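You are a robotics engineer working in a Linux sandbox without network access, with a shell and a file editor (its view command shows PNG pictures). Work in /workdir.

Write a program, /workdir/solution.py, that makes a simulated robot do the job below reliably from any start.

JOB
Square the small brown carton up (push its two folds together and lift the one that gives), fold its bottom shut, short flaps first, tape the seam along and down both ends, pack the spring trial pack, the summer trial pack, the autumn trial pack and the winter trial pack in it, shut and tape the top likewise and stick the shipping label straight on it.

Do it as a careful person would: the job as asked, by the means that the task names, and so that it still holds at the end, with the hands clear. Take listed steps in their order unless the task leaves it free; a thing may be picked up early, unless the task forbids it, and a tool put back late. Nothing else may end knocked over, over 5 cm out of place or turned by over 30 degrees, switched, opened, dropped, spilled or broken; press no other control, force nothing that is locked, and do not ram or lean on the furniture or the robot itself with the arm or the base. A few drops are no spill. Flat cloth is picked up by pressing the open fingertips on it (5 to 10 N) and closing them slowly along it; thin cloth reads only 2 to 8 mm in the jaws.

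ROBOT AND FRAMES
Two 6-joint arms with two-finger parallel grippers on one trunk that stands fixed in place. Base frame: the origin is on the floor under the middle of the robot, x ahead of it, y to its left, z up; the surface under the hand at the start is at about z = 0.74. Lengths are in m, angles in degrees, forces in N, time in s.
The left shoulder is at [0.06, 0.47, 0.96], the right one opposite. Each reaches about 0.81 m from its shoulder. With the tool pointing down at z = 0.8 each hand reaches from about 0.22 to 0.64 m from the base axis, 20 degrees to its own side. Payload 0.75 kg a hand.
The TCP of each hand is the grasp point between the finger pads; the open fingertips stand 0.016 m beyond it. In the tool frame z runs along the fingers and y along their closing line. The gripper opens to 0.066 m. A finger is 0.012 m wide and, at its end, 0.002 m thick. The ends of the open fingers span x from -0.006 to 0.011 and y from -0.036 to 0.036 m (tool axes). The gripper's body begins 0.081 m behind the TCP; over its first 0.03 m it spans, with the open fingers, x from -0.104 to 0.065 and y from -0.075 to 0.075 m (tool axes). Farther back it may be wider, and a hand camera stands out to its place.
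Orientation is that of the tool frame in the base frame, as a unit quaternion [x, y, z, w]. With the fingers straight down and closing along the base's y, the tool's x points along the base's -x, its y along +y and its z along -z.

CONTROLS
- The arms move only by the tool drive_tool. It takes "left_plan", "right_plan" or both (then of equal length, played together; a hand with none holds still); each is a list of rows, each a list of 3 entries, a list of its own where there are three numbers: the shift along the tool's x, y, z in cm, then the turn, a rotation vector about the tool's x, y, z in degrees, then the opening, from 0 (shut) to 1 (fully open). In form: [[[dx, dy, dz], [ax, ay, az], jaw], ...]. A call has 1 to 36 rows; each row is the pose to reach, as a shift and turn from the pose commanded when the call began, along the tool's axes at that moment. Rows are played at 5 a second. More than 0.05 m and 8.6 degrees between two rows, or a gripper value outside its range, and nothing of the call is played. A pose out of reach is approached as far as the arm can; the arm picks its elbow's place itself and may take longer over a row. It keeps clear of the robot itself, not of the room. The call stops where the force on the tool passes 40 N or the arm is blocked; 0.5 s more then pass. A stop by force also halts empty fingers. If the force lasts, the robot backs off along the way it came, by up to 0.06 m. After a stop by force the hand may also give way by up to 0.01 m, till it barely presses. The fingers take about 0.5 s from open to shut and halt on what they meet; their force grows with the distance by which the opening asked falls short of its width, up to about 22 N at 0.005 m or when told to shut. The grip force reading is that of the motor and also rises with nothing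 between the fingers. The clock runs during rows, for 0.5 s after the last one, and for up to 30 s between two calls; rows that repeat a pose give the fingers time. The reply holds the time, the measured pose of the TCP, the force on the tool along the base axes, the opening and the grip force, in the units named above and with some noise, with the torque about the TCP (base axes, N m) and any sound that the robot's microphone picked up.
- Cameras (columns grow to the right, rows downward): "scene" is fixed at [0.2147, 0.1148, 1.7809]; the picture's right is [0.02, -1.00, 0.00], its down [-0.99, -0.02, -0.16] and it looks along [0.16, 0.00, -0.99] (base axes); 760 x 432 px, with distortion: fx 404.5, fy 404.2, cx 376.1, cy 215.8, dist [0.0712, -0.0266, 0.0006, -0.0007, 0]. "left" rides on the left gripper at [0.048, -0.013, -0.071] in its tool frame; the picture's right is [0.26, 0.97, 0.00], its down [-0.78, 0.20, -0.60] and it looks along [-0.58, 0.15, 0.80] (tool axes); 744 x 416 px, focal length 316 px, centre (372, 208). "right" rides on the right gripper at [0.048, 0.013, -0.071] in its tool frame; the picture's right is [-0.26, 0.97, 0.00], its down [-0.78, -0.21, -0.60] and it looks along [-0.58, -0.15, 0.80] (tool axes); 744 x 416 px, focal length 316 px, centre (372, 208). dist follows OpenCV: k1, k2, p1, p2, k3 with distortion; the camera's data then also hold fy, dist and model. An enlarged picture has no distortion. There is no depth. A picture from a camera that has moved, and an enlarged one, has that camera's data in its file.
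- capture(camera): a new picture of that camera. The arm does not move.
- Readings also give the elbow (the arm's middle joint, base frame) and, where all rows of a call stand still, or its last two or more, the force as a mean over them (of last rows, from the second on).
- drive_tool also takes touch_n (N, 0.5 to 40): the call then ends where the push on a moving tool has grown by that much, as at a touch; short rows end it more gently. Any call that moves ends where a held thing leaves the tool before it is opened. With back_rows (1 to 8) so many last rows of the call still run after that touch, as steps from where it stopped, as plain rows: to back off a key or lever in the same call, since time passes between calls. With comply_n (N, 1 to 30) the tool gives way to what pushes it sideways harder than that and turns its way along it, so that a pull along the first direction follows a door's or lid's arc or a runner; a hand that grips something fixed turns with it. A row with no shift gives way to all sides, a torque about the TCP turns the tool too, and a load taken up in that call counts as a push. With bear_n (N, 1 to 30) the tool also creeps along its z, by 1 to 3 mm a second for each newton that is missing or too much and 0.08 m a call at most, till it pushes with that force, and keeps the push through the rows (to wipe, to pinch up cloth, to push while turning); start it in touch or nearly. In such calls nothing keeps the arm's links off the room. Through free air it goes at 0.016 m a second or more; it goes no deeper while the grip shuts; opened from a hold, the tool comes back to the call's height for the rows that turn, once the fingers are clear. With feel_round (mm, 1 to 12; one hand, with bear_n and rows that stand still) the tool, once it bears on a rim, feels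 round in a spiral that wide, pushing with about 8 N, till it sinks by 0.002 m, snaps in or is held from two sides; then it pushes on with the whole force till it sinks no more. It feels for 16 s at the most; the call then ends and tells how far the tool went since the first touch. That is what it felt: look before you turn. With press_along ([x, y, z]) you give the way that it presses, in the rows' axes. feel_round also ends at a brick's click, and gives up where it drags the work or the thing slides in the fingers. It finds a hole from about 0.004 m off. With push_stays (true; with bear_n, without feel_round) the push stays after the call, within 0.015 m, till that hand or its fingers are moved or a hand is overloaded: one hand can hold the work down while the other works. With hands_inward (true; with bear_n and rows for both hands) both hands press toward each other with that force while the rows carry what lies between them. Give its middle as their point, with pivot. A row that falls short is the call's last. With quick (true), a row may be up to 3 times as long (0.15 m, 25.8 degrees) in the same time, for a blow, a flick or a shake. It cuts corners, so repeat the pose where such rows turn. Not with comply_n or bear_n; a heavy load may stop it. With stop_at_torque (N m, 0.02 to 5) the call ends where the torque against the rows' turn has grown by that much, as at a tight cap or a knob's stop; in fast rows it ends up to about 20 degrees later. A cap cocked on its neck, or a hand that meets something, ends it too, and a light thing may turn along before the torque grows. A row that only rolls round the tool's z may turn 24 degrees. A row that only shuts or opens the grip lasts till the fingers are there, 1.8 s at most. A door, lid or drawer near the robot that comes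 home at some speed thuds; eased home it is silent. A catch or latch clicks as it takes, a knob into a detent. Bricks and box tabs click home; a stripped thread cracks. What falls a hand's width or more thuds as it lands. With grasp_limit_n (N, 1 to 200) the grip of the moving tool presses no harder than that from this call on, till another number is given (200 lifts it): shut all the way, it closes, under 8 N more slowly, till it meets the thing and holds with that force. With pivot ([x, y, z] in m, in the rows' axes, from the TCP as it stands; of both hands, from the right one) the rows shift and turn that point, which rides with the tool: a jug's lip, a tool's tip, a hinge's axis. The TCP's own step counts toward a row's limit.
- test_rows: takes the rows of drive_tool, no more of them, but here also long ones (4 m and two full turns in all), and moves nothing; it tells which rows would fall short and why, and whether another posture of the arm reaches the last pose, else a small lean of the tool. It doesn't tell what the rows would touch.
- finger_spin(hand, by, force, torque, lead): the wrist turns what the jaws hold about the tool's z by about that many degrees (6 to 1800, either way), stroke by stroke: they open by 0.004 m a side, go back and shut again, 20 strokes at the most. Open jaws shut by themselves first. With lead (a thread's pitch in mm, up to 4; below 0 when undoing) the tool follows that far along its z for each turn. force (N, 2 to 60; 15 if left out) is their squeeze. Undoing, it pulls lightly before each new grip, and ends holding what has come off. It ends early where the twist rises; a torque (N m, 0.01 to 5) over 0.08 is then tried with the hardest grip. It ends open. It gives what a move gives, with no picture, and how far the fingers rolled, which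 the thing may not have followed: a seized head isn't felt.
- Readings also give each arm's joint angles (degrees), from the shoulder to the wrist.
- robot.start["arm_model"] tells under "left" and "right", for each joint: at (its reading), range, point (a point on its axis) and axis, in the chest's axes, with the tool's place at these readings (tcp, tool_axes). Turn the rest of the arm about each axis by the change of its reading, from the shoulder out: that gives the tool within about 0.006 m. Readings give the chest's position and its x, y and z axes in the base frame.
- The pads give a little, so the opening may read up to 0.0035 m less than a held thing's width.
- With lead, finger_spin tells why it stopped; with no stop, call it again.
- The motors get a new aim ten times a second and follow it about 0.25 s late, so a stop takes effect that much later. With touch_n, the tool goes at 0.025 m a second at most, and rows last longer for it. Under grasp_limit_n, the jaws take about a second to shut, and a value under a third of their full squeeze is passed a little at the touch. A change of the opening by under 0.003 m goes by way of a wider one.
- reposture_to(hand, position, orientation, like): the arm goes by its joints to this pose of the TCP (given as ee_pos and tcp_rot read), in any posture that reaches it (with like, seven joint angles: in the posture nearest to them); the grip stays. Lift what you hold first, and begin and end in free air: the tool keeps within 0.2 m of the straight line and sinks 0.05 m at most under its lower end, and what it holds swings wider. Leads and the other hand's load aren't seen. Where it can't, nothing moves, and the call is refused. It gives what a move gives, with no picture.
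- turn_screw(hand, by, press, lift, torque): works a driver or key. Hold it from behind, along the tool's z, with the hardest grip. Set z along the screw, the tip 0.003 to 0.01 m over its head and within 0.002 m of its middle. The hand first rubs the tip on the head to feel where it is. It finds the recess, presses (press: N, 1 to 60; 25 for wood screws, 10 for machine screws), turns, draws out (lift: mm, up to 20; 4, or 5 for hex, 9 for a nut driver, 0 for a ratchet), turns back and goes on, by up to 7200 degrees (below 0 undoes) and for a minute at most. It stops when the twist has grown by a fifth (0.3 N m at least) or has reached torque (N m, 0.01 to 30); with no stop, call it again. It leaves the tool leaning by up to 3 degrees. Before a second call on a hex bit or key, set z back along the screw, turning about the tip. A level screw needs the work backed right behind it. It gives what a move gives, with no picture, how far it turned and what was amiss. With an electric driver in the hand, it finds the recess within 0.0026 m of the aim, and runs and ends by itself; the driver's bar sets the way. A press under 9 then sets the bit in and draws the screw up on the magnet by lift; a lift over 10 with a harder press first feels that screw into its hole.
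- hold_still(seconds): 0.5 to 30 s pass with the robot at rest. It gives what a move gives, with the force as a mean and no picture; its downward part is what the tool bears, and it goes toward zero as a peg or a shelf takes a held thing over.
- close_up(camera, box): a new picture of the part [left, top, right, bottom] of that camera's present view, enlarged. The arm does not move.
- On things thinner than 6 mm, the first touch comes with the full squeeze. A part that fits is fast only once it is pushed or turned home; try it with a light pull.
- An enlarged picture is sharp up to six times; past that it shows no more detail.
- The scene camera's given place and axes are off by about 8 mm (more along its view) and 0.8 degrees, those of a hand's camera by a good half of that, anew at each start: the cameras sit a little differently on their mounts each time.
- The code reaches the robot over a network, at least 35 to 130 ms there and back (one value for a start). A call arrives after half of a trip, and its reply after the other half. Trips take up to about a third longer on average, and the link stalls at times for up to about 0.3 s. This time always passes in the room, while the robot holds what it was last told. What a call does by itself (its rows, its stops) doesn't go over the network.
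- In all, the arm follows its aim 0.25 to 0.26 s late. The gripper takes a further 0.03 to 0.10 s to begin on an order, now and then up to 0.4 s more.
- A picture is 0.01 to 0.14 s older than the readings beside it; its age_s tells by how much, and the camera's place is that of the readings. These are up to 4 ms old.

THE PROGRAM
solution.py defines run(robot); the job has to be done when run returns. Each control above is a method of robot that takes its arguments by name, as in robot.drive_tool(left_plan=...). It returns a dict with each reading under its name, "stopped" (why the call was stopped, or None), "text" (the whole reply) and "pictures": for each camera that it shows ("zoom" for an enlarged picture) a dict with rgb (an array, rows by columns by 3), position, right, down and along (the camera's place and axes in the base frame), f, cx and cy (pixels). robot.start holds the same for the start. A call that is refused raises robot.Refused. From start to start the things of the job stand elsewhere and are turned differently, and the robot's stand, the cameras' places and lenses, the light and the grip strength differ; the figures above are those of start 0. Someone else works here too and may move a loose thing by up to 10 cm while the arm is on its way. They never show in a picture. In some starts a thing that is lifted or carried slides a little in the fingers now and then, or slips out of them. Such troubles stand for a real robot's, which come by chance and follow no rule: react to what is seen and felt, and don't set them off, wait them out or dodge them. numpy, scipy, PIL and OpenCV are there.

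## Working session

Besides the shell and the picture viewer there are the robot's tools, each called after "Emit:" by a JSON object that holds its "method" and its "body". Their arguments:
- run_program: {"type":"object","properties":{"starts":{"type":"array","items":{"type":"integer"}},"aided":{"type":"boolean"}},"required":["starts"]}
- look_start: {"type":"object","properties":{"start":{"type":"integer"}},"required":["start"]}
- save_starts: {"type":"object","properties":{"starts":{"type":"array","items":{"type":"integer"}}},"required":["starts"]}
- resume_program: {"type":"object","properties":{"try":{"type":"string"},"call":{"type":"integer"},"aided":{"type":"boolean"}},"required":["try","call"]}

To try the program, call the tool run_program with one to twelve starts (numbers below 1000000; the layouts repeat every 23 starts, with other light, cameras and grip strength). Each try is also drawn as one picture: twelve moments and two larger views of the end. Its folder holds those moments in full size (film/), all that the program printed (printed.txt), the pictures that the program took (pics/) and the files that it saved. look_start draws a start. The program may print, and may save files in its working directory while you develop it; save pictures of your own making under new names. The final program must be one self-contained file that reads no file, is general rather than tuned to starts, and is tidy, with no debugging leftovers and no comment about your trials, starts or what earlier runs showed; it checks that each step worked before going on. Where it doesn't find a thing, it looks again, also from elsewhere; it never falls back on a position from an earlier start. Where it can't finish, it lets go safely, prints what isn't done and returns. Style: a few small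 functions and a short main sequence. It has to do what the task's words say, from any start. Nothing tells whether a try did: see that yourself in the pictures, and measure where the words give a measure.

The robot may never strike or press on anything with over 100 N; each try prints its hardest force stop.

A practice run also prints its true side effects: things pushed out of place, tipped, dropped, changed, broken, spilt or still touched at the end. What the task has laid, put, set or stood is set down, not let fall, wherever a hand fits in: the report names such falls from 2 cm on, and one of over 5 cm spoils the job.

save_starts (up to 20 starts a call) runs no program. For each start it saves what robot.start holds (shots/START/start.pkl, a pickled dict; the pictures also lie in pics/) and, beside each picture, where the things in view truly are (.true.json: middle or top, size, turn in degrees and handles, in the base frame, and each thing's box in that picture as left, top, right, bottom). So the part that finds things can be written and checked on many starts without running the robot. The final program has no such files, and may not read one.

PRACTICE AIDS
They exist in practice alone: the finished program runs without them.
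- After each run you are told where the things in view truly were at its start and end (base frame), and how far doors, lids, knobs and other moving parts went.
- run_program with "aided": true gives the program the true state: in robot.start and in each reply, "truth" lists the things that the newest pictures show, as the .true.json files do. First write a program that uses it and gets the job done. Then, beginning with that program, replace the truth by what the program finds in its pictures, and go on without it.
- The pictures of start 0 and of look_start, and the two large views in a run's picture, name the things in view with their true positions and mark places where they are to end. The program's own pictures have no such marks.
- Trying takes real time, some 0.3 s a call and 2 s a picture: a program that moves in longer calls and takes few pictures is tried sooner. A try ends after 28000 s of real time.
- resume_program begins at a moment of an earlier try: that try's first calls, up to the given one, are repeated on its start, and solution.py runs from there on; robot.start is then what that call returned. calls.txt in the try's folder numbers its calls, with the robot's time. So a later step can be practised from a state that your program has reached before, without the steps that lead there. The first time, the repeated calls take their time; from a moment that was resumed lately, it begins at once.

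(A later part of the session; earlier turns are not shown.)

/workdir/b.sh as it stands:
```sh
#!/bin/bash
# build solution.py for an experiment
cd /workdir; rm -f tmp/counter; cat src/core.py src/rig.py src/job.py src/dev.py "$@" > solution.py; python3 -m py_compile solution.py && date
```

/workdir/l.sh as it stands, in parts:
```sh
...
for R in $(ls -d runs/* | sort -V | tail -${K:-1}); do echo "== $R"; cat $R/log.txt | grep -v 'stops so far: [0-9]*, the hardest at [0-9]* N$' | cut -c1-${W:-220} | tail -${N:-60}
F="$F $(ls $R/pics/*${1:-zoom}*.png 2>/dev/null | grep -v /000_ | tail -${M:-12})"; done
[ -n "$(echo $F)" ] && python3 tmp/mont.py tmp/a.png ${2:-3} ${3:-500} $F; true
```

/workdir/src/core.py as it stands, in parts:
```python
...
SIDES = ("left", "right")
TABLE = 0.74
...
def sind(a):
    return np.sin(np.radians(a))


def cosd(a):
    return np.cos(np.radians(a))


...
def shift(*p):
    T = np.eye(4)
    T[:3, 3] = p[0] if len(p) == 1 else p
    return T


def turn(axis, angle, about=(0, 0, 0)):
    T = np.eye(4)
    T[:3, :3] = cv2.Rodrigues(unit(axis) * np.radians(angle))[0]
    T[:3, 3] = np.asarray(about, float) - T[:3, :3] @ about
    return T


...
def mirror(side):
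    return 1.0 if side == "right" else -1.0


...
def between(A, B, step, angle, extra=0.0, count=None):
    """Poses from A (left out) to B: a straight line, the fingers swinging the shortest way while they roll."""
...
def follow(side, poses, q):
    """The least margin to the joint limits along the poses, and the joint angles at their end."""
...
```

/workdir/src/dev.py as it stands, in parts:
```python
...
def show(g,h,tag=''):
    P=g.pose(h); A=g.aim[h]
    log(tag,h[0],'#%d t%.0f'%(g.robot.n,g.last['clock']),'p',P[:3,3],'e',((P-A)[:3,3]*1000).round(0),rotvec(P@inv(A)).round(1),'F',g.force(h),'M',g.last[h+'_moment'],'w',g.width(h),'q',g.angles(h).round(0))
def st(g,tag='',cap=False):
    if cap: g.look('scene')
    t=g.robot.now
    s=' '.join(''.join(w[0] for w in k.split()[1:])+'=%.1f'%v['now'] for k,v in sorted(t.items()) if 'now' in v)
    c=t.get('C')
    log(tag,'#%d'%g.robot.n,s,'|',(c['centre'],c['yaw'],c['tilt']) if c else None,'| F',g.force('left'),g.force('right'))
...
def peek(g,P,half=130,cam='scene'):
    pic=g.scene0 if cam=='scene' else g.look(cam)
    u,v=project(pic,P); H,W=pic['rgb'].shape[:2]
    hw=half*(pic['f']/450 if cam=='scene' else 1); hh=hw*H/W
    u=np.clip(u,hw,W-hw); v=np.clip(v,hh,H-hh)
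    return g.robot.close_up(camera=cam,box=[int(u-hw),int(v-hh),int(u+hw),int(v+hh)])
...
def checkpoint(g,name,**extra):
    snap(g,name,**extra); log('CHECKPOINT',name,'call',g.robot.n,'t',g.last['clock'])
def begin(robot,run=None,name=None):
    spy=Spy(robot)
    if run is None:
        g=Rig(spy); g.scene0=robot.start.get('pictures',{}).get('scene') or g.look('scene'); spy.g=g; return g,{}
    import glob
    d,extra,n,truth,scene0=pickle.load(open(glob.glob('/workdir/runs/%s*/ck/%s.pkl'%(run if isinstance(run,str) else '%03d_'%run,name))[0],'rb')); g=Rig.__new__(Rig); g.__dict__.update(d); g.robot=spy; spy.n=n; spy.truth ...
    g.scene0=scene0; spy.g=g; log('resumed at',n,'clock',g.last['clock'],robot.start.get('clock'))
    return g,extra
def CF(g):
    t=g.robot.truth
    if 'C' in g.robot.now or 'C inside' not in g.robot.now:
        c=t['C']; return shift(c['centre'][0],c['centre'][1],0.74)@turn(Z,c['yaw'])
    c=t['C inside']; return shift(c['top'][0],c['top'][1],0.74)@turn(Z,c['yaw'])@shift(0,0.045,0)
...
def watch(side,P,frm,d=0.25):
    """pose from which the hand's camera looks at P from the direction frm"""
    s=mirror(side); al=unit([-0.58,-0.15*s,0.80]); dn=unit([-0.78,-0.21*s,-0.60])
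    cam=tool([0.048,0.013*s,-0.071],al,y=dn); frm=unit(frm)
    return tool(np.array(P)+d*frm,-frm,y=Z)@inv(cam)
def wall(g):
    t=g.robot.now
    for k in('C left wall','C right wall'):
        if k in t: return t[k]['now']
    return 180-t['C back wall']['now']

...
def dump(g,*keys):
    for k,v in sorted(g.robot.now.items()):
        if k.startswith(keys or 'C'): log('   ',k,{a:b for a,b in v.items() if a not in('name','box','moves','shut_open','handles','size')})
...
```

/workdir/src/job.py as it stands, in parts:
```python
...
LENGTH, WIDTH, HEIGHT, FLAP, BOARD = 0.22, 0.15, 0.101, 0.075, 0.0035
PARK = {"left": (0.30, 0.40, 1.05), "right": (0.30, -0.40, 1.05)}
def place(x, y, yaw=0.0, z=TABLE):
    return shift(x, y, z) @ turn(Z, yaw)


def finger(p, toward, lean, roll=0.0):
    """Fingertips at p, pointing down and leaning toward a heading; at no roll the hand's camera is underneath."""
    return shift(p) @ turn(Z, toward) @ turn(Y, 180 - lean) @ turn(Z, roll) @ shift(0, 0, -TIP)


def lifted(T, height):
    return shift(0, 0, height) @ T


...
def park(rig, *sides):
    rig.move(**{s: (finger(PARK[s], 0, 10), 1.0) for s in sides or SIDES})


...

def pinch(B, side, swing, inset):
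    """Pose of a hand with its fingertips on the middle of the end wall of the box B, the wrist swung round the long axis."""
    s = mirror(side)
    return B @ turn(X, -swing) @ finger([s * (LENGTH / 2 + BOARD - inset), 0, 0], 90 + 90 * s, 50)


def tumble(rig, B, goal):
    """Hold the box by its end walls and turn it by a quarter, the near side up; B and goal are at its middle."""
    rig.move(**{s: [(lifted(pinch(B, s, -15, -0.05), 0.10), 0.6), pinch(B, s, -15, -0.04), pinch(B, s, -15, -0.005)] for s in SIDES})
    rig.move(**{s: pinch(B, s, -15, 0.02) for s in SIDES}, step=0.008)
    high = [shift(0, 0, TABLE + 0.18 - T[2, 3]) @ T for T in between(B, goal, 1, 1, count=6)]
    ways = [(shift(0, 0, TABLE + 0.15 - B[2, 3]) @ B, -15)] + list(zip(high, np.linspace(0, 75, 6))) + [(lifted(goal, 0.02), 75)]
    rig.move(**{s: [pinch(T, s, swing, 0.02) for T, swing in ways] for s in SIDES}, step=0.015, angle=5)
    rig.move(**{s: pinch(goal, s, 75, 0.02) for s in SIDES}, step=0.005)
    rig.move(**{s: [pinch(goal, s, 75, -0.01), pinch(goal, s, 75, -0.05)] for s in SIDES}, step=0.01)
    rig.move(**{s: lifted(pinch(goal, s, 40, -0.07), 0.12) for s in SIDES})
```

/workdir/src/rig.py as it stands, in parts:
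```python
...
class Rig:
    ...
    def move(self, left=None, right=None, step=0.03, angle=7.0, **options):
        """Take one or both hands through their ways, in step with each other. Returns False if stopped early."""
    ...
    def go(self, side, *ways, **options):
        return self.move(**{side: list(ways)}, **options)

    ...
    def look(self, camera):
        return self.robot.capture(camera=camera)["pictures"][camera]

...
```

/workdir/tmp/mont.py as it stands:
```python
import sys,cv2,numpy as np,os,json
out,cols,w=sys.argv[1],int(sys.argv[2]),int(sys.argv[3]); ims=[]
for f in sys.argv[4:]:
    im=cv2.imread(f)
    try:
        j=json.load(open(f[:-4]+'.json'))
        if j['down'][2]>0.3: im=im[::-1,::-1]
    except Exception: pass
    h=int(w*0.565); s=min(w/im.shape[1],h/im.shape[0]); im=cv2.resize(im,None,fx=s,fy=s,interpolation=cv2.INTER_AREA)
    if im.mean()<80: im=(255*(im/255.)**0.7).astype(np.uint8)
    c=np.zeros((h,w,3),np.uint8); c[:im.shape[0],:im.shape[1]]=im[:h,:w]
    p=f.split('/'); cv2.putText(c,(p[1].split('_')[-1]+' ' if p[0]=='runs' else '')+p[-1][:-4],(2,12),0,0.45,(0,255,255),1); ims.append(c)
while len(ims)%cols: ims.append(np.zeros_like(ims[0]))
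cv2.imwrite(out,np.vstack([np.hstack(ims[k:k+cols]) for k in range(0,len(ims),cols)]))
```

View /workdir/runs/025_start11/film.png

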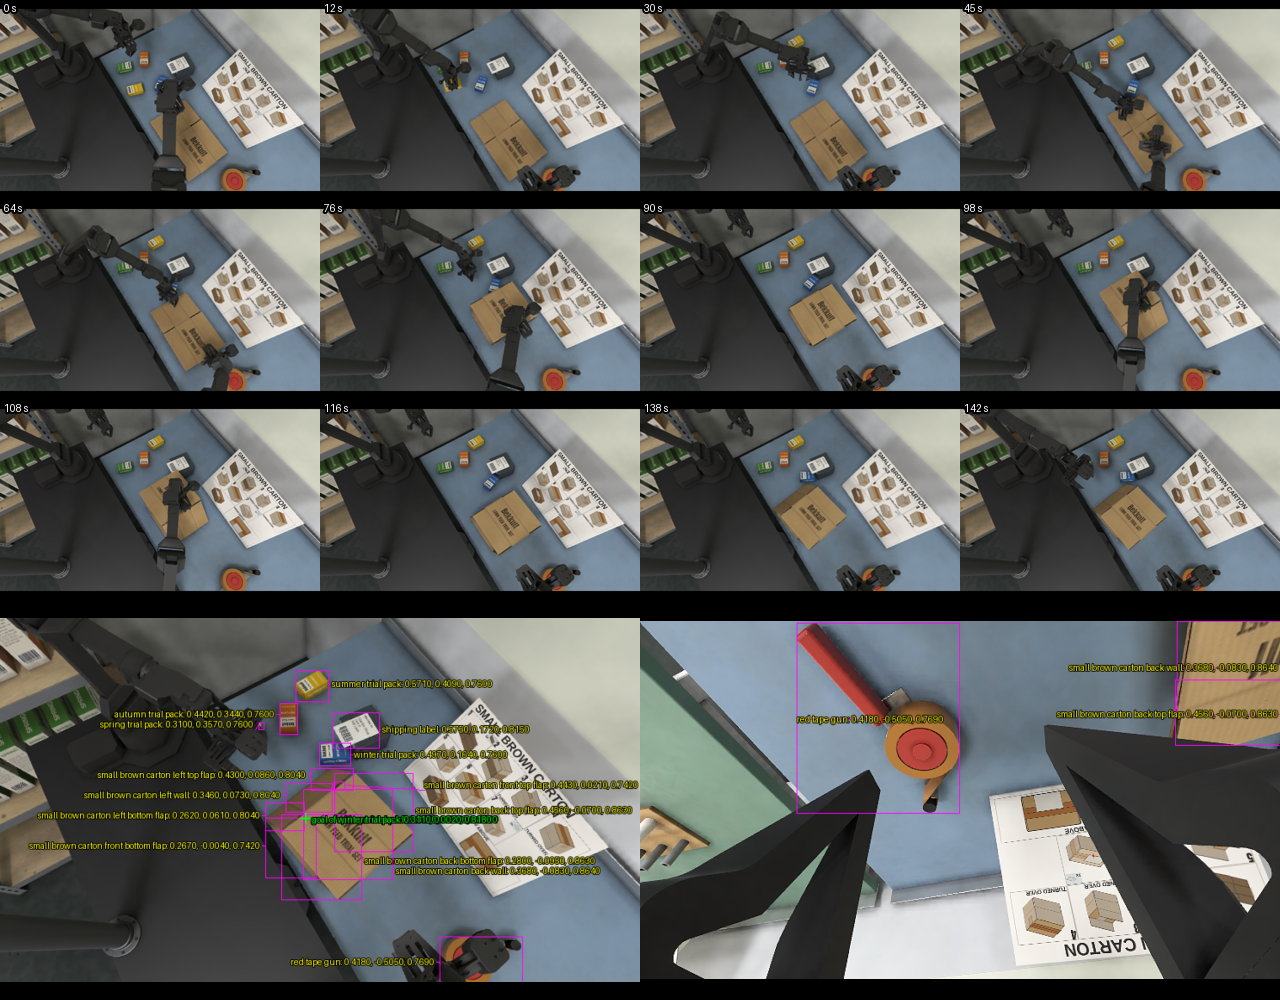

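```bash
cd /workdir; python3 - <<'E'
s=open('src/job.py').read()
s=s[:s.index('def pinch')]
s+='''def pinch(B, side, swing, inset):
    """Pose of a hand with its fingertips on the middle of the end wall of the box B, the wrist swung round the long axis."""
    s = mirror(side)
    return B @ turn(X, -swing) @ finger([s * (LENGTH / 2 + BOARD - inset), 0, 0], 90 + 90 * s, 55, 180)


def tumble(rig, B, goal, see=lambda *a: 0):
    """Hold the box by its end walls and turn it by a quarter, the near side up; B and goal are at its middle."""
    def both(*ways, **options):
        rig.move(**{s: [(pinch(T, s, swing, inset), 1.0) for T, swing, inset in ways] for s in SIDES}, **options)

    both((lifted(B, 0.12), 0, -0.06), (lifted(B, 0.03), -45, -0.05), (B, -45, -0.02))
    see('near')
    both((B, -45, 0.02), step=0.008)
    see('pinched')
    high = [shift(0, 0, TABLE + 0.18 - T[2, 3]) @ T for T in between(B, goal, 1, 1, count=6)]
    both((shift(0, 0, TABLE + 0.16 - B[2, 3]) @ B, -45, 0.02), step=0.015)
    see('lifted')
    both(*[(T, swing, 0.02) for T, swing in zip(high, np.linspace(-30, 45, 6))], step=0.015, angle=5)
    see('turned')
    both((goal, 45, 0.02), step=0.008)
    see('down')
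    both((goal, 45, -0.01), (goal, 45, -0.05), step=0.01)
    both((lifted(goal, 0.12), 20, -0.07))
'''
open('src/job.py','w').write(s)
E
cat > tmp/t.py <<'E'
exec(open('/workdir/src/core.py').read()); exec(open('/workdir/src/job.py').read())
np.set_printoptions(precision=3,suppress=True)
for s in SIDES:
  q=np.array([0,0,90,0,60,0.]); A=finger(PARK[s],0,10)
  for B,sw,i in ((place(0.41,-0.08,-90,0.936),0,-.06),(place(0.41,-0.08,-90,0.846),-45,-.05),(place(0.41,-0.08,-90,0.816),-45,0.02),(place(0.41,-0.08,-90,0.90),-45,0.02),(place(0.39,-0.07,-90,0.92),-20,.02),(place(0.39,-0.07,-90,0.92),0,.02),(place(0.37,-0.06,-90,0.865),45,.02)):
    T=pinch(B,s,sw,i); m,q=follow(s,between(A,T,0.02,5),q); A=T; print(s,T[:3,3],T[:3,2],round(m),q.round(0))
E
python3 tmp/t.py
```

```text
left [0.41  0.107 0.945] [ 0.    -0.819 -0.574] 46 [ 30.  19. 105.  70.  49.  74.]
left [0.404 0.097 0.852] [ 0.406 -0.819 -0.406] 31 [ 39.  28. 124. 144.  41. -33.]
left [0.404 0.027 0.822] [ 0.406 -0.819 -0.406] 21 [ 47.  38. 112. 154.  37. -37.]
left [0.404 0.027 0.906] [ 0.406 -0.819 -0.406] 22 [ 47.  25. 112. 144.  27. -25.]
left [0.387 0.037 0.929] [ 0.196 -0.819 -0.539] 39 [ 43.  20. 108.  91.  28.  45.]
left [0.39  0.037 0.929] [ 0.    -0.819 -0.574] 46 [ 39.  24. 100.  73.  41.  77.]
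left [0.376 0.047 0.871] [-0.406 -0.819 -0.406] 28 [ 33.  42.  88.  75.  70. 105.]
right [ 0.41  -0.267  0.945] [ 0.     0.819 -0.574] 46 [  6.  11. 117.  64.  65.  60.]
right [ 0.404 -0.257  0.852] [ 0.406  0.819 -0.406] 39 [ 11.  22. 139. 118.  56. -32.]
right [ 0.404 -0.187  0.822] [ 0.406  0.819 -0.406] 40 [ 24.  30. 133. 134.  54. -37.]
right [ 0.404 -0.187  0.906] [ 0.406  0.819 -0.406] 43 [ 24.  13. 134. 123.  43. -21.]
right [ 0.387 -0.177  0.929] [ 0.196  0.819 -0.539] 45 [ 24.   8. 126.  88.  42.  33.]
right [ 0.39  -0.177  0.929] [ 0.     0.819 -0.574] 53 [ 21.  13. 117.  72.  53.  62.]
right [ 0.376 -0.167  0.871] [-0.406  0.819 -0.406] 36 [ 19.  34. 103.  69.  77.  94.]
```

```bash
cd /workdir; cat > tmp/e1.py <<'E'
def run(robot):
    g,_=begin(robot,'024_start11','square')
    g.look('scene'); C=CF(g); th=wall(g)
    B=C@shift(0.075*cosd(th),0,0.076); goal=place(0.37,-0.06,-90,TABLE+0.1255)
    def see(tag):
        peek(g,[0.39,-0.07,0.85],170); st(g,tag); show(g,'left'); show(g,'right')
    tumble(g,B,goal,see); park(g); see('tumbled'); dump(g); checkpoint(g,'up')
    g.go('left',watch('left',goal[:3,3],[-0.4,0.7,0.5],0.36)); g.look('left')
E
./b.sh tmp/e1.py; sed -i 's/\*${1:-zoom}\*.png/*.png/; s/| grep -v \/000_ |/| grep -v \/000_ | grep -E "${1:-zoom}" |/' l.sh; cat l.sh
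```

```text
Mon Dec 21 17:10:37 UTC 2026
#!/bin/bash
# logs and montage of the last K runs:  K=1 N=60 M=12 l.sh [pattern] [cols] [width]
cd /workdir; date; rm -f tmp/a.png; F=""
for R in $(ls -d runs/* | sort -V | tail -${K:-1}); do echo "== $R"; cat $R/log.txt | grep -v 'stops so far: [0-9]*, the hardest at [0-9]* N$' | cut -c1-${W:-220} | tail -${N:-60}
F="$F $(ls $R/pics/*.png 2>/dev/null | grep -v /000_ | grep -E "${1:-zoom}" | tail -${M:-12})"; done
[ -n "$(echo $F)" ] && python3 tmp/mont.py tmp/a.png ${2:-3} ${3:-500} $F; true
```

Emit:
{"method": "resume_program", "body": {"try": "024_start11", "call": 52, "aided": true}}

```text
start 11: the program ran to its end; ended at 118 s after 17 calls; force stops 0; side effects: none; picture: runs/026_start11/film.png
truly, at the start (base frame, m): small brown carton middle [0.387, -0.12, 0.742], turned -88.0 degrees; spring trial pack middle [0.31, 0.357, 0.76], turned -109.0 degrees; small brown carton inside top [0.343, -0.122, 0.818], turned -88.0 degrees; summer trial pack middle [0.29, 0.193, 0.76], turned 73.0 degrees; autumn trial pack middle [0.442, 0.344, 0.76], turned 149.0 degrees; winter trial pack middle [0.438, 0.142, 0.76], turned 128.0 degrees; shipping label middle [0.575, 0.172, 0.815], turned -97.0 degrees; small brown carton left wall middle [0.386, -0.085, 0.748], turned to 2.0 degrees (shut 90.0, open 0.0); small brown carton left bottom flap middle [0.301, -0.088, 0.748], turned to 0.0 degrees (shut 90.0, open 0.0); small brown carton front bottom flap middle [0.298, -0.123, 0.742], turned to 0.0 degrees (shut 90.0, open 0.0); small brown carton left top flap middle [0.471, -0.083, 0.748], turned to 0.0 degrees (shut 90.0, open 0.0); small brown carton front top flap middle [0.476, -0.118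, 0.742], turned to 0.0 degrees (shut 90.0, open 0.0); small brown carton back wall middle [0.392, -0.27, 0.751], turned to 178.0 degrees (shut 90.0, open 0.0); small brown carton back bottom flap middle [0.303, -0.273, 0.751], turned to 0.0 degrees (shut 90.0, open 0.0); small brown carton back top flap middle [0.48, -0.267, 0.751], turned to 0.0 degrees (shut 90.0, open 0.0); label feeder middle [0.601, 0.168, 0.777], turned -97.0 degrees
truly, at the end (base frame, m): small brown carton middle [0.333, -0.014, 0.866], turned -128.0 degrees; spring trial pack middle [0.31, 0.357, 0.76], turned -109.0 degrees; small brown carton inside top [0.394, -0.061, 0.911], turned -128.0 degrees; summer trial pack middle [0.571, 0.409, 0.76], turned 91.0 degrees; autumn trial pack middle [0.442, 0.344, 0.76], turned 149.0 degrees; winter trial pack middle [0.495, 0.117, 0.76], turned 107.0 degrees; shipping label middle [0.575, 0.172, 0.815], turned -97.0 degrees; small brown carton front bottom flap middle [0.332, -0.014, 0.955], turned to -1.0 degrees (shut 90.0, open 0.0); small brown carton left bottom flap middle [0.466, 0.033, 0.951], turned to -0.6 degrees (shut 90.0, open 0.0); small brown carton left wall middle [0.466, 0.033, 0.866], turned to 95.0 degrees (shut 90.0, open 0.0); small brown carton right bottom flap middle [0.329, -0.144, 0.951], turned to -0.0 degrees (shut 90.0, open 0.0); small brown carton front top flap middle [0.333, -0.014, 0.778], turned to -0.3 degrees (shut 90.0, open 0.0); small brown carton right wall middle [0.329, -0.144, 0.866], turned to 95.0 degrees (shut 90.0, open 0.0); small brown carton back bottom flap middle [0.462, -0.097, 0.955], turned to 0.0 degrees (shut 90.0, open 0.0); small brown carton left top flap middle [0.466, 0.032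, 0.782], turned to 0.3 degrees (shut 90.0, open 0.0); red tape gun middle [0.418, -0.505, 0.769], turned 16.0 degrees
truly, parts that move: small brown carton left wall turns from 90 (shut) to 0 (open) degrees: 2 at the start, 2 to 131.8 on the way, 95 at the end; small brown carton left bottom flap turns from 90 (shut) to 0 (open) degrees: 0 at the start, -0.6 to 1.2 on the way, -0.6 at the end; small brown carton front bottom flap turns from 90 (shut) to 0 (open) degrees: 0 at the start, -1 to 0.9 on the way, -1 at the end; small brown carton left top flap turns from 90 (shut) to 0 (open) degrees: 0 at the start, 0 to 0.3 on the way, 0.3 at the end; small brown carton front top flap turns from 90 (shut) to 0 (open) degrees: 0 at the start, -0.4 to 0.5 on the way, -0.3 at the end; small brown carton back wall turns from 90 (shut) to 0 (open) degrees: 178 at the start, 48.2 to 178 on the way, 85 at the end; small brown carton back bottom flap turns from 90 (shut) to 0 (open) degrees: 0 at the start, 0 to 0 on the way, 0 at the end; small brown carton back top flap turns from 90 (shut) to 0 (open) degrees: 0 at the start, 0 to 0.8 on the way, 0.8 at the end
```

```bash
cd /workdir; ./l.sh 'zoom|left' 3 500
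```

```text
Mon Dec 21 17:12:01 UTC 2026
== runs/026_start11
resumed at 52 clock 89.6 89.9
near #55 bbf=0.0 btf=0.0 bw=98.2 fbf=0.9 lbf=0.0 ltf=0.3 lw=81.8 rbf=-0.0 rtf=-0.0 rw=81.8 | ([0.41, -0.067, 0.742], -91.0, 0) | F [-1.4  2.1  2.2] [-1.6 -2.   2.5]
 l #55 t96 p [0.4079 0.0621 0.8248] e [ 2. -0.  2.] [-0.2 -0.9 -0.1] F [-1.4  2.1  2.2] M [0.14, 0.01, -0.01] w 0.0659 q [ 42.  36. 117. 148.  42. -36.]
 r #55 t96 p [ 0.3993 -0.2228  0.828 ] e [-1.  8.  6.] [ 0.8 -0.3  0.5] F [-1.6 -2.   2.5] M [-0.11, 0.04, 0.02] w 0.0661 q [ 18.  28. 137. 129.  57. -38.]
pinched #57 bbf=0.0 bw=48.2 fbf=0.9 ftf=0.1 lbf=0.7 lw=131.8 rbf=-0.0 rtf=-0.0 rw=131.8 | ([0.434, -0.088, 0.792], -108.0, 27) | F [-2.4  4.3  0.9] [-2.9 -2.2  2.9]
 l #57 t98 p [0.4244 0.035  0.8238] e [19. 13.  1.] [-0.3 -0.5  2.5] F [-2.4  4.3  0.9] M [-0.04, 0.04, 0.11] w 0.0659 q [ 44.  38. 110. 152.  37. -36.]
 r #57 t98 p [ 0.4029 -0.1881  0.8267] e [2. 3. 4.] [ 0.8 -0.5 -0.2] F [-2.9 -2.2  2.9] M [-0.02, 0.01, -0.04] w 0.0661 q [ 25.  29. 134. 136.  54. -38.]
lifted #59 bbf=0.0 bw=48.7 fbf=0.9 ftf=0.5 lbf=1.2 lw=131.3 rbf=-0.0 rtf=-0.0 rw=131.3 | ([0.406, -0.079, 0.852], -121.0, 42) | F [ 3.5 -1.2 -3.6] [ 0.4 -0.3 -3.2]
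 l #59 t100 p [0.4131 0.0244 0.8963] e [  8.   2. -10.] [ 0.2 -0.2  0.7] F [ 3.5 -1.2 -3.6] M [-0.12, -0.02, -0.01] w 0.0659 q [ 46.  27. 110. 143.  28. -24.]
 r #59 t100 p [ 0.4009 -0.1839  0.9049] e [-0.  7. -2.] [0.8 0.4 0.2] F [ 0.4 -0.3 -3.2] M [0.14, -0.01, 0.02] w 0.0661 q [ 25.  13. 135. 126.  44. -22.]
turned #61 bbf=0.0 bw=50.4 fbf=-1.0 lbf=-0.6 ltf=0.3 lw=129.6 rbf=-0.0 rtf=-0.0 rw=129.6 | ([0.322, -0.045, 0.866], -137.0, 90) | F [-4.5  4.1  1.3] [-3.7 -2.4  0.6]
 l #61 t105 p [0.3794 0.0473 0.9274] e [3. 1. 1.] [-0.3 -1.4 -0. ] F [-4.5  4.1  1.3] M [0.1, -0.11, 0.05] w 0.0659 q [ 33.  35.  87.  73.  71. 111.]
 r #61 t105 p [ 0.3744 -0.1613  0.9299] e [-2.  5.  3.] [ 0.7 -0.9  0.6] F [-3.7 -2.4  0.6] M [-0.11, -0.07, -0.05] w 0.0661 q [ 20.  27. 102.  68.  80. 101.]
down #63 bw=49.8 fbf=-1.0 ftf=-0.4 lbf=-0.6 ltf=0.3 lw=130.2 rbf=-0.0 rtf=-0.0 rw=130.2 | ([0.323, -0.045, 0.866], -137.0, 90) | F [-2.4  2.4  1.4] [ 0.  -1.3  0.9]
 l #63 t107 p [0.3819 0.0468 0.8754] e [5. 0. 3.] [-0.6 -1.1 -0.1] F [-2.4  2.4  1.4] M [0.0, 0.04, -0.06] w 0.0659 q [ 33.  42.  87.  75.  70. 104.]
 r #63 t107 p [ 0.3759 -0.1603  0.8787] e [-1.  6.  7.] [ 0.9 -0.7  0.9] F [ 0.  -1.3  0.9] M [0.04, 0.05, 0.15] w 0.0661 q [ 20.  34. 102.  69.  78.  94.]
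tumbled #67 bbf=0.0 btf=0.8 bw=85.0 fbf=-1.0 lbf=-0.6 rbf=-0.0 rtf=-0.0 rw=95.0 | ([0.333, -0.014, 0.866], -128.0, 90) | F [ 3.1 -1.6  1.2] [3.1 0.8 1.2]
 l #67 t115 p [0.3003 0.3993 1.0626] e [ 3. -1. -3.] [-1.4 -1.  -0. ] F [ 3.1 -1.6  1.2] M [-0.06, -0.04, 0.02] w 0.0659 q [ 18. -28. 117.  -2.  80.  18.]
 r #67 t115 p [ 0.2974 -0.3962  1.0634] e [ 0.  4. -2.] [ 1.4 -0.8  0.2] F [3.1 0.8 1.2] M [0.09, -0.11, -0.01] w 0.0661 q [ 19. -28. 117.  -2.  81.  19.]
    C {'centre': [0.333, -0.014, 0.866], 'yaw': -128.0, 'tilt': 90, 'foot_top_z': [0.816, 0.917]}
    C back bottom flap {'centre': [0.462, -0.097, 0.955], 'axis': [-0.61, -0.79, 0.0], 'pivot': [0.462, -0.097, 0.917], 'now': 0.0}
    C back top flap {'centre': [0.462, -0.097, 0.778], 'axis': [0.61, 0.79, 0.0], 'pivot': [0.462, -0.097, 0.816], 'now': 0.8}
    C back wall {'centre': [0.462, -0.097, 0.866], 'axis': [0.0, 0.0, 1.0], 'pivot': [0.393, -0.183, 0.866], 'now': 85.0}
    C front bottom flap {'centre': [0.332, -0.014, 0.955], 'axis': [0.61, 0.79, 0.0], 'pivot': [0.333, -0.014, 0.917], 'now': -1.0}
    C inside {'top': [0.394, -0.061, 0.911], 'yaw': -128.0}
    C left bottom flap {'centre': [0.466, 0.033, 0.951], 'axis': [0.84, -0.54, 0.0], 'pivot': [0.466, 0.033, 0.913], 'now': -0.6}
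    C right bottom flap {'centre': [0.329, -0.144, 0.951], 'axis': [-0.84, 0.54, 0.0], 'pivot': [0.329, -0.144, 0.913], 'now': -0.0}
    C right top flap {'centre': [0.329, -0.144, 0.782], 'axis': [0.84, -0.54, 0.0], 'pivot': [0.329, -0.144, 0.82], 'now': -0.0}
    C right wall {'centre': [0.329, -0.144, 0.866], 'axis': [0.0, 0.0, 1.0], 'pivot': [0.267, -0.102, 0.866], 'now': 95.0}
CHECKPOINT up call 67 t 115.3
```

View /workdir/tmp/a.png

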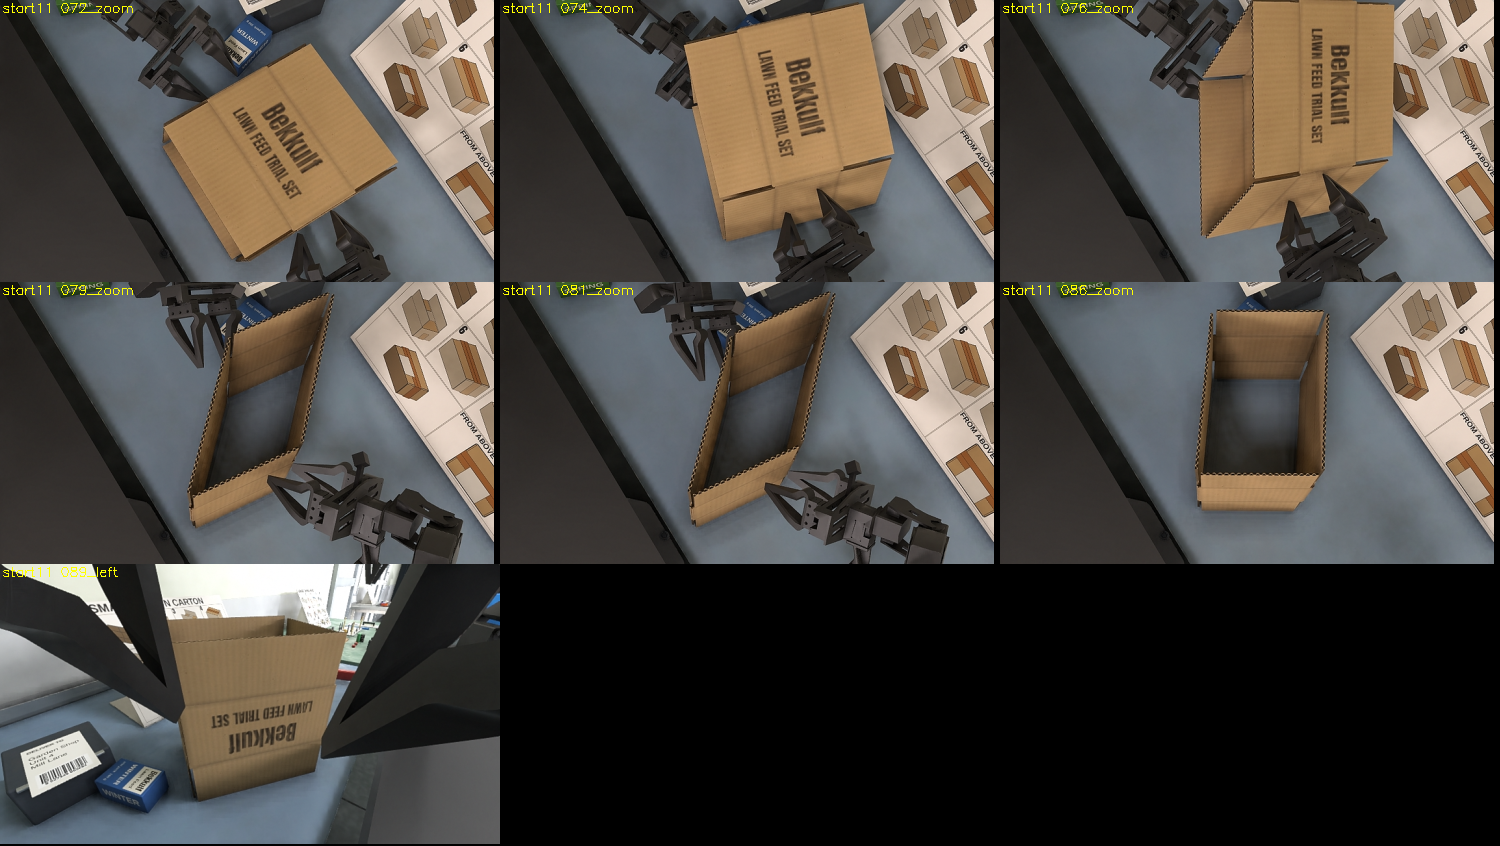

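```bash
cd /workdir; cat >> src/dev.py <<'E'
def BF(g):
    t=g.robot.now.get('C inside') or g.robot.truth['C inside']
    return place(t['top'][0],t['top'][1],t['yaw'],0.917 if t['top'][2]>0.88 else 0.845)
E
cat > tmp/e1.py <<'E'
def run(robot):
    g,_=begin(robot,'026','up')
    g.look('scene'); B=place(0.397,-0.0555,-128,0.917)
    def see(tag,pic=True):
        peek(g,[0.39,-0.07,0.9],130) if pic else g.look('scene'); st(g,tag)
    def F(s,a,r,lean=30,off=0.0,roll=0):
        m=mirror(s); return B@finger([m*(0.11-r*sind(a)+(0.008+off)*cosd(a)),0,-0.004+r*cosd(a)+(0.003+off)*sind(a)],90+90*m,lean,roll),0.0
    g.move(**{s:[(lifted(F(s,0,0.055,off=0.03)[0],0.07),0.0),F(s,0,0.055,off=0.03)] for s in SIDES}); see('ready',0)
    for top in (45,90,112,135):
        R=lambda a: np.interp(a,[0,90,135],[0.055,0.05,0.035])
        L=lambda a: np.interp(a,[0,90,135],[30,30,22])
        A=[a for a in (0,22,45,68,90,112,135) if a<=top]
        g.move(**{s:[F(s,a,R(a),L(a)) for a in A] for s in SIDES},step=0.008); see('at %d'%top); show(g,'left'); show(g,'right')
        g.move(**{s:[F(s,a,R(a),L(a)) for a in A[::-1][1:]]+[F(s,0,0.055,off=0.02)] for s in SIDES},step=0.012); see('rest',top>100)
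    g.move(**{s:lifted(g.aim[s],0.1) for s in SIDES}); park(g); see('parked'); checkpoint(g,'shorts'); dump(g)
E
./b.sh tmp/e1.py
```

```text
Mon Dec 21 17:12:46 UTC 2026
```

Emit:
{"method": "resume_program", "body": {"try": "026_start11", "call": 67, "aided": true}}

```text
start 11: the program ran to its end; ended at 138 s after 22 calls; force stops 0; side effects: none; picture: runs/027_start11/film.png
truly, at the start (base frame, m): small brown carton middle [0.387, -0.12, 0.742], turned -88.0 degrees; spring trial pack middle [0.31, 0.357, 0.76], turned -109.0 degrees; small brown carton inside top [0.343, -0.122, 0.818], turned -88.0 degrees; summer trial pack middle [0.29, 0.193, 0.76], turned 73.0 degrees; autumn trial pack middle [0.442, 0.344, 0.76], turned 149.0 degrees; winter trial pack middle [0.438, 0.142, 0.76], turned 128.0 degrees; shipping label middle [0.575, 0.172, 0.815], turned -97.0 degrees; small brown carton left wall middle [0.386, -0.085, 0.748], turned to 2.0 degrees (shut 90.0, open 0.0); small brown carton left bottom flap middle [0.301, -0.088, 0.748], turned to 0.0 degrees (shut 90.0, open 0.0); small brown carton front bottom flap middle [0.298, -0.123, 0.742], turned to 0.0 degrees (shut 90.0, open 0.0); small brown carton left top flap middle [0.471, -0.083, 0.748], turned to 0.0 degrees (shut 90.0, open 0.0); small brown carton front top flap middle [0.476, -0.118, 0.742], turned to 0.0 degrees (shut 90.0, open 0.0); small brown carton back wall middle [0.392, -0.27, 0.751], turned to 178.0 degrees (shut 90.0, open 0.0); small brown carton back bottom flap middle [0.303, -0.273, 0.751], turned to 0.0 degrees (shut 90.0, open 0.0); small brown carton back top flap middle [0.48, -0.267, 0.751], turned to 0.0 degrees (shut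 90.0, open 0.0); label feeder middle [0.601, 0.168, 0.777], turned -97.0 degrees
truly, at the end (base frame, m): small brown carton middle [0.464, -0.039, 0.866], turned -125.0 degrees; spring trial pack middle [0.31, 0.357, 0.76], turned -109.0 degrees; small brown carton inside top [0.527, -0.083, 0.911], turned -125.0 degrees; summer trial pack middle [0.571, 0.409, 0.76], turned 91.0 degrees; autumn trial pack middle [0.442, 0.344, 0.76], turned 149.0 degrees; winter trial pack middle [0.495, 0.117, 0.76], turned 107.0 degrees; shipping label middle [0.575, 0.172, 0.815], turned -97.0 degrees; small brown carton right bottom flap middle [0.454, -0.184, 0.951], turned to 1.3 degrees (shut 90.0, open 0.0); small brown carton right wall middle [0.453, -0.185, 0.866], turned to 79.4 degrees (shut 90.0, open 0.0); red tape gun middle [0.418, -0.505, 0.769], turned 16.0 degrees; small brown carton right top flap middle [0.453, -0.185, 0.782], turned to -0.0 degrees (shut 90.0, open 0.0); small brown carton back bottom flap middle [0.572, -0.148, 0.955], turned to -0.0 degrees (shut 90.0, open 0.0); small brown carton front bottom flap middle [0.463, -0.039, 0.955], turned to -0.6 degrees (shut 90.0, open 0.0); small brown carton back wall middle [0.572, -0.148, 0.866], turned to 100.6 degrees (shut 90.0, open 0.0)
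truly, parts that move: small brown carton left wall turns from 90 (shut) to 0 (open) degrees: 2 at the start, 2 to 131.4 on the way, 88.8 at the end; small brown carton left bottom flap turns from 90 (shut) to 0 (open) degrees: 0 at the start, -1 to 1.6 on the way, -1 at the end; small brown carton front bottom flap turns from 90 (shut) to 0 (open) degrees: 0 at the start, -1.3 to 3.4 on the way, -0.6 at the end; small brown carton left top flap turns from 90 (shut) to 0 (open) degrees: 0 at the start, 0 to 0.3 on the way, 0.3 at the end; small brown carton front top flap turns from 90 (shut) to 0 (open) degrees: 0 at the start, -0.4 to 1.4 on the way, -0.4 at the end; small brown carton back wall turns from 90 (shut) to 0 (open) degrees: 178 at the start, 48.6 to 178 on the way, 100.6 at the end; small brown carton back bottom flap turns from 90 (shut) to 0 (open) degrees: 0 at the start, 0 to 0 on the way, -0 at the end; small brown carton back top flap turns from 90 (shut) to 0 (open) degrees: 0 at the start, -0.3 to 0 on the way, -0.3 at the end
```

```bash
cd /workdir; ./l.sh 'zoom|left' 3 500
```

```text
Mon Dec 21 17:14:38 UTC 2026
== runs/027_start11
at 90 #76 bbf=0.0 bw=85.5 fbf=-1.2 ftf=0.2 lbf=-1.0 lw=94.5 rbf=-0.0 rtf=-0.0 rw=94.5 | ([0.426, 0.036, 0.866], -157.0, 90) | F [ 1.1 -0.1 -0.2] [-0.6  0.   1.9]
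 l #76 t124 p [0.4667 0.0765 1.0115] e [0. 0. 0.] [ 0. -0.  0.] F [ 1.1 -0.1 -0.2] M [0.08, 0.05, -0.01] w 0.0 q [ 35.  56.  13.  29. 110. -75.]
 r #76 t124 p [ 0.3164 -0.1621  1.0056] e [0. 0. 0.] [-0.  0.  0.] F [-0.6  0.   1.9] M [-0.06, 0.01, 0.0] w 0.0 q [ 50.  -9. 115.   1.  43.  -2.]
  LIMIT left -99.0 [0.4423 0.0024 0.9488] [ 35.  56.  13.  29. 110. -75.]
  LIMIT left -99.0 [0.4503 0.0127 0.9661] [ 35.  56.  13.  29. 110. -75.]
  LIMIT left -99.0 [0.4618 0.0275 0.9778] [ 35.  56.  13.  29. 110. -75.]
  LIMIT left -99.0 [0.4746 0.0438 0.9819] [ 35.  56.  13.  29. 110. -75.]
  LIMIT left -99.0 [0.4869 0.0595 0.9819] [ 35.  56.  13.  29. 110. -75.]
  #77 drive_tool:  | left hand out of reach, approached as far as the arm can: row 6 (row 6: the arm is stretched; short by 0.012 m and 1.0 degrees)
rest #78 bbf=0.0 bw=90.0 fbf=1.7 ftf=-0.3 lbf=-1.0 lw=90.0 rbf=-0.0 rtf=-0.0 rw=90.0 | ([0.43, 0.005, 0.867], -152.0, 90) | F [-1.8  1.1  1. ] [-2.7 -1.8 -0.6]
  LIMIT left -99.0 [0.4746 0.0438 0.9819] [ 38.  60.  12.  30. 105. -78.]
  LIMIT left -99.0 [0.4618 0.0275 0.9778] [ 38.  60.  12.  30. 105. -78.]
  LIMIT left -99.0 [0.4503 0.0127 0.9661] [ 38.  60.  12.  30. 105. -78.]
  LIMIT left -99.0 [0.4423 0.0024 0.9488] [ 38.  60.  12.  30. 105. -78.]
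  LIMIT left -99.0 [ 0.4389 -0.0019  0.9299] [ 38.  60.  12.  30. 105. -78.]
  LIMIT left -99.0 [0.4429 0.0032 0.9142] [ 38.  60.  12.  30. 105. -78.]
  #79 drive_tool:  | left hand out of reach, approached as far as the arm can: row 1 (row 1: the arm is stretched; short by 0.004 m and 0.0 degrees)
at 112 #80 bbf=0.0 bw=90.3 fbf=1.8 ftf=-0.3 lbf=-1.0 lw=89.7 rbf=-0.0 rtf=-0.0 rw=89.7 | ([0.432, 0.004, 0.866], -153.0, 90) | F [0.  1.3 0.2] [ 2.5  3.2 -0.3]
 l #80 t127 p [0.4513 0.0357 0.9758] e [0. 0. 0.] [ 0. -0.  0.] F [0.  1.3 0.2] M [-0.01, 0.1, -0.11] w 0.0 q [ 38.  60.  12.  30. 105. -78.]
 r #80 t127 p [ 0.3368 -0.1328  0.9626] e [0. 0. 0.] [-0.  0. -0.] F [ 2.5  3.2 -0.3] M [-0.04, 0.13, -0.03] w 0.0 q [ 50.   1. 113.   2.  37.  -2.]
  LIMIT left -99.0 [ 0.4389 -0.0019  0.9299] [ 38.  60.  12.  30. 105. -78.]
  LIMIT left -99.0 [0.4423 0.0024 0.9488] [ 38.  60.  12.  30. 105. -78.]
  LIMIT left -99.0 [0.4503 0.0127 0.9661] [ 38.  60.  12.  30. 105. -78.]
  LIMIT left -99.0 [0.4618 0.0275 0.9778] [ 38.  60.  12.  30. 105. -78.]
  LIMIT left -99.0 [0.4746 0.0438 0.9819] [ 38.  60.  12.  30. 105. -78.]
  LIMIT left -99.0 [0.4869 0.0595 0.9819] [ 38.  60.  12.  30. 105. -78.]
  #81 drive_tool:  | left hand out of reach, approached as far as the arm can: row 7 (row 7: the arm is stretched; short by 0.01 m and 0.0 degrees)
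rest #82 bbf=0.0 bw=91.6 fbf=2.2 ftf=-0.4 lbf=-1.0 lw=88.4 rbf=2.2 rtf=-0.0 rw=88.4 | ([0.445, -0.022, 0.866], -154.0, 90) | F [-1.2  3.3  4.6] [-2.3 -3.  -0.8]
  LIMIT left -99.0 [0.4746 0.0438 0.9819] [ 41.  63.  14.  30.  98. -81.]
  LIMIT left -99.0 [0.4618 0.0275 0.9778] [ 41.  63.  14.  30.  98. -81.]
  LIMIT left -99.0 [0.4503 0.0127 0.9661] [ 41.  63.  14.  30.  98. -81.]
  LIMIT left -99.0 [0.4423 0.0024 0.9488] [ 41.  63.  14.  30.  98. -81.]
  LIMIT left -99.0 [ 0.4389 -0.0019  0.9299] [ 41.  63.  14.  30.  98. -81.]
  LIMIT left -99.0 [0.4429 0.0032 0.9142] [ 41.  63.  14.  30.  98. -81.]
  LIMIT left -99.0 [0.4497 0.0119 0.9052] [ 41.  63.  14.  30.  98. -81.]
  #83 drive_tool:  | left hand out of reach, approached as far as the arm can: row 3 (row 3: the arm is stretched; short by 0.008 m and 0.0 degrees)
at 135 #84 bbf=0.0 bw=92.9 fbf=0.5 ftf=-0.3 lbf=-1.0 lw=87.1 rbf=1.5 rtf=-0.0 rw=87.1 | ([0.445, -0.022, 0.866], -154.0, 90) | F [-2.6  1.4  0.4] [ 2.9  3.3 -0.8]
 l #84 t130 p [0.442  0.0096 0.9415] e [0. 0. 0.] [-0. -0. -0.] F [-2.6  1.4  0.4] M [-0.03, -0.11, 0.06] w 0.0 q [ 41.  63.  14.  30. 100. -81.]
 r #84 t130 p [ 0.3429 -0.123   0.9533] e [0. 0. 0.] [-0.  0. -0.] F [ 2.9  3.3 -0.8] M [0.07, -0.11, 0.0] w 0.0 q [ 50.   3. 112.   2.  34.  -3.]
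  LIMIT left -99.0 [0.4429 0.0032 0.9142] [ 41.  63.  14.  30. 100. -81.]
  LIMIT left -99.0 [ 0.4389 -0.0019  0.9299] [ 41.  63.  14.  30. 100. -81.]
  LIMIT left -99.0 [0.4423 0.0024 0.9488] [ 41.  63.  14.  30. 100. -81.]
  LIMIT left -99.0 [0.4503 0.0127 0.9661] [ 41.  63.  14.  30. 100. -81.]
  LIMIT left -99.0 [0.4618 0.0275 0.9778] [ 41.  63.  14.  30. 100. -81.]
  LIMIT left -99.0 [0.4746 0.0438 0.9819] [ 41.  63.  14.  30. 100. -81.]
  LIMIT left -99.0 [0.4869 0.0595 0.9819] [ 41.  63.  14.  30. 100. -81.]
  #85 drive_tool:  | left hand out of reach, approached as far as the arm can: row 7 (row 7: the arm is stretched; short by 0.01 m and 0.0 degrees)
rest #86 bbf=0.0 bw=91.2 fbf=3.4 ftf=-0.4 lbf=-1.0 lw=88.8 rbf=1.5 rtf=-0.0 rw=88.8 | ([0.445, -0.022, 0.866], -154.0, 90) | F [-1.6  1.7 10. ] [ 0.9  0.9 -3.8]
  LIMIT left -99.0 [0.4468 0.0038 1.0446] [ 41.  63.  13.  30.  99. -82.]
  #87 drive_tool:  | left hand out of reach, approached as far as the arm can: row 1 (row 1: the arm is stretched; short by 0.021 m and 0.0 degrees)
parked #89 bbf=-0.0 bw=100.6 fbf=-0.6 rbf=1.3 rtf=-0.0 rw=79.4 | ([0.464, -0.039, 0.866], -125.0, 90) | F [ 3.5 -1.4  1.1] [ 0.2  0.4 -2.2]
CHECKPOINT shorts call 89 t 138.1
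    C {'centre': [0.464, -0.039, 0.866], 'yaw': -125.0, 'tilt': 90, 'foot_top_z': [0.816, 0.917]}
    C back bottom flap {'centre': [0.572, -0.148, 0.955], 'axis': [-0.57, -0.82, 0.0], 'pivot': [0.572, -0.148, 0.917], 'now': -0.0}
    C back wall {'centre': [0.572, -0.148, 0.866], 'axis': [0.0, 0.0, 1.0], 'pivot': [0.507, -0.237, 0.866], 'now': 100.6}
    C front bottom flap {'centre': [0.463, -0.039, 0.955], 'axis': [0.57, 0.82, 0.0], 'pivot': [0.464, -0.039, 0.917], 'now': -0.6}
    C inside {'top': [0.527, -0.083, 0.911], 'yaw': -125.0}
    C right bottom flap {'centre': [0.454, -0.184, 0.951], 'axis': [-0.7, 0.71, 0.0], 'pivot': [0.453, -0.185, 0.913], 'now': 1.3}
    C right top flap {'centre': [0.453, -0.185, 0.782], 'axis': [0.7, -0.71, 0.0], 'pivot': [0.453, -0.185, 0.82], 'now': -0.0}
    C right wall {'centre': [0.453, -0.185, 0.866], 'axis': [0.0, 0.0, 1.0], 'pivot': [0.402, -0.13, 0.866], 'now': 79.4}
```

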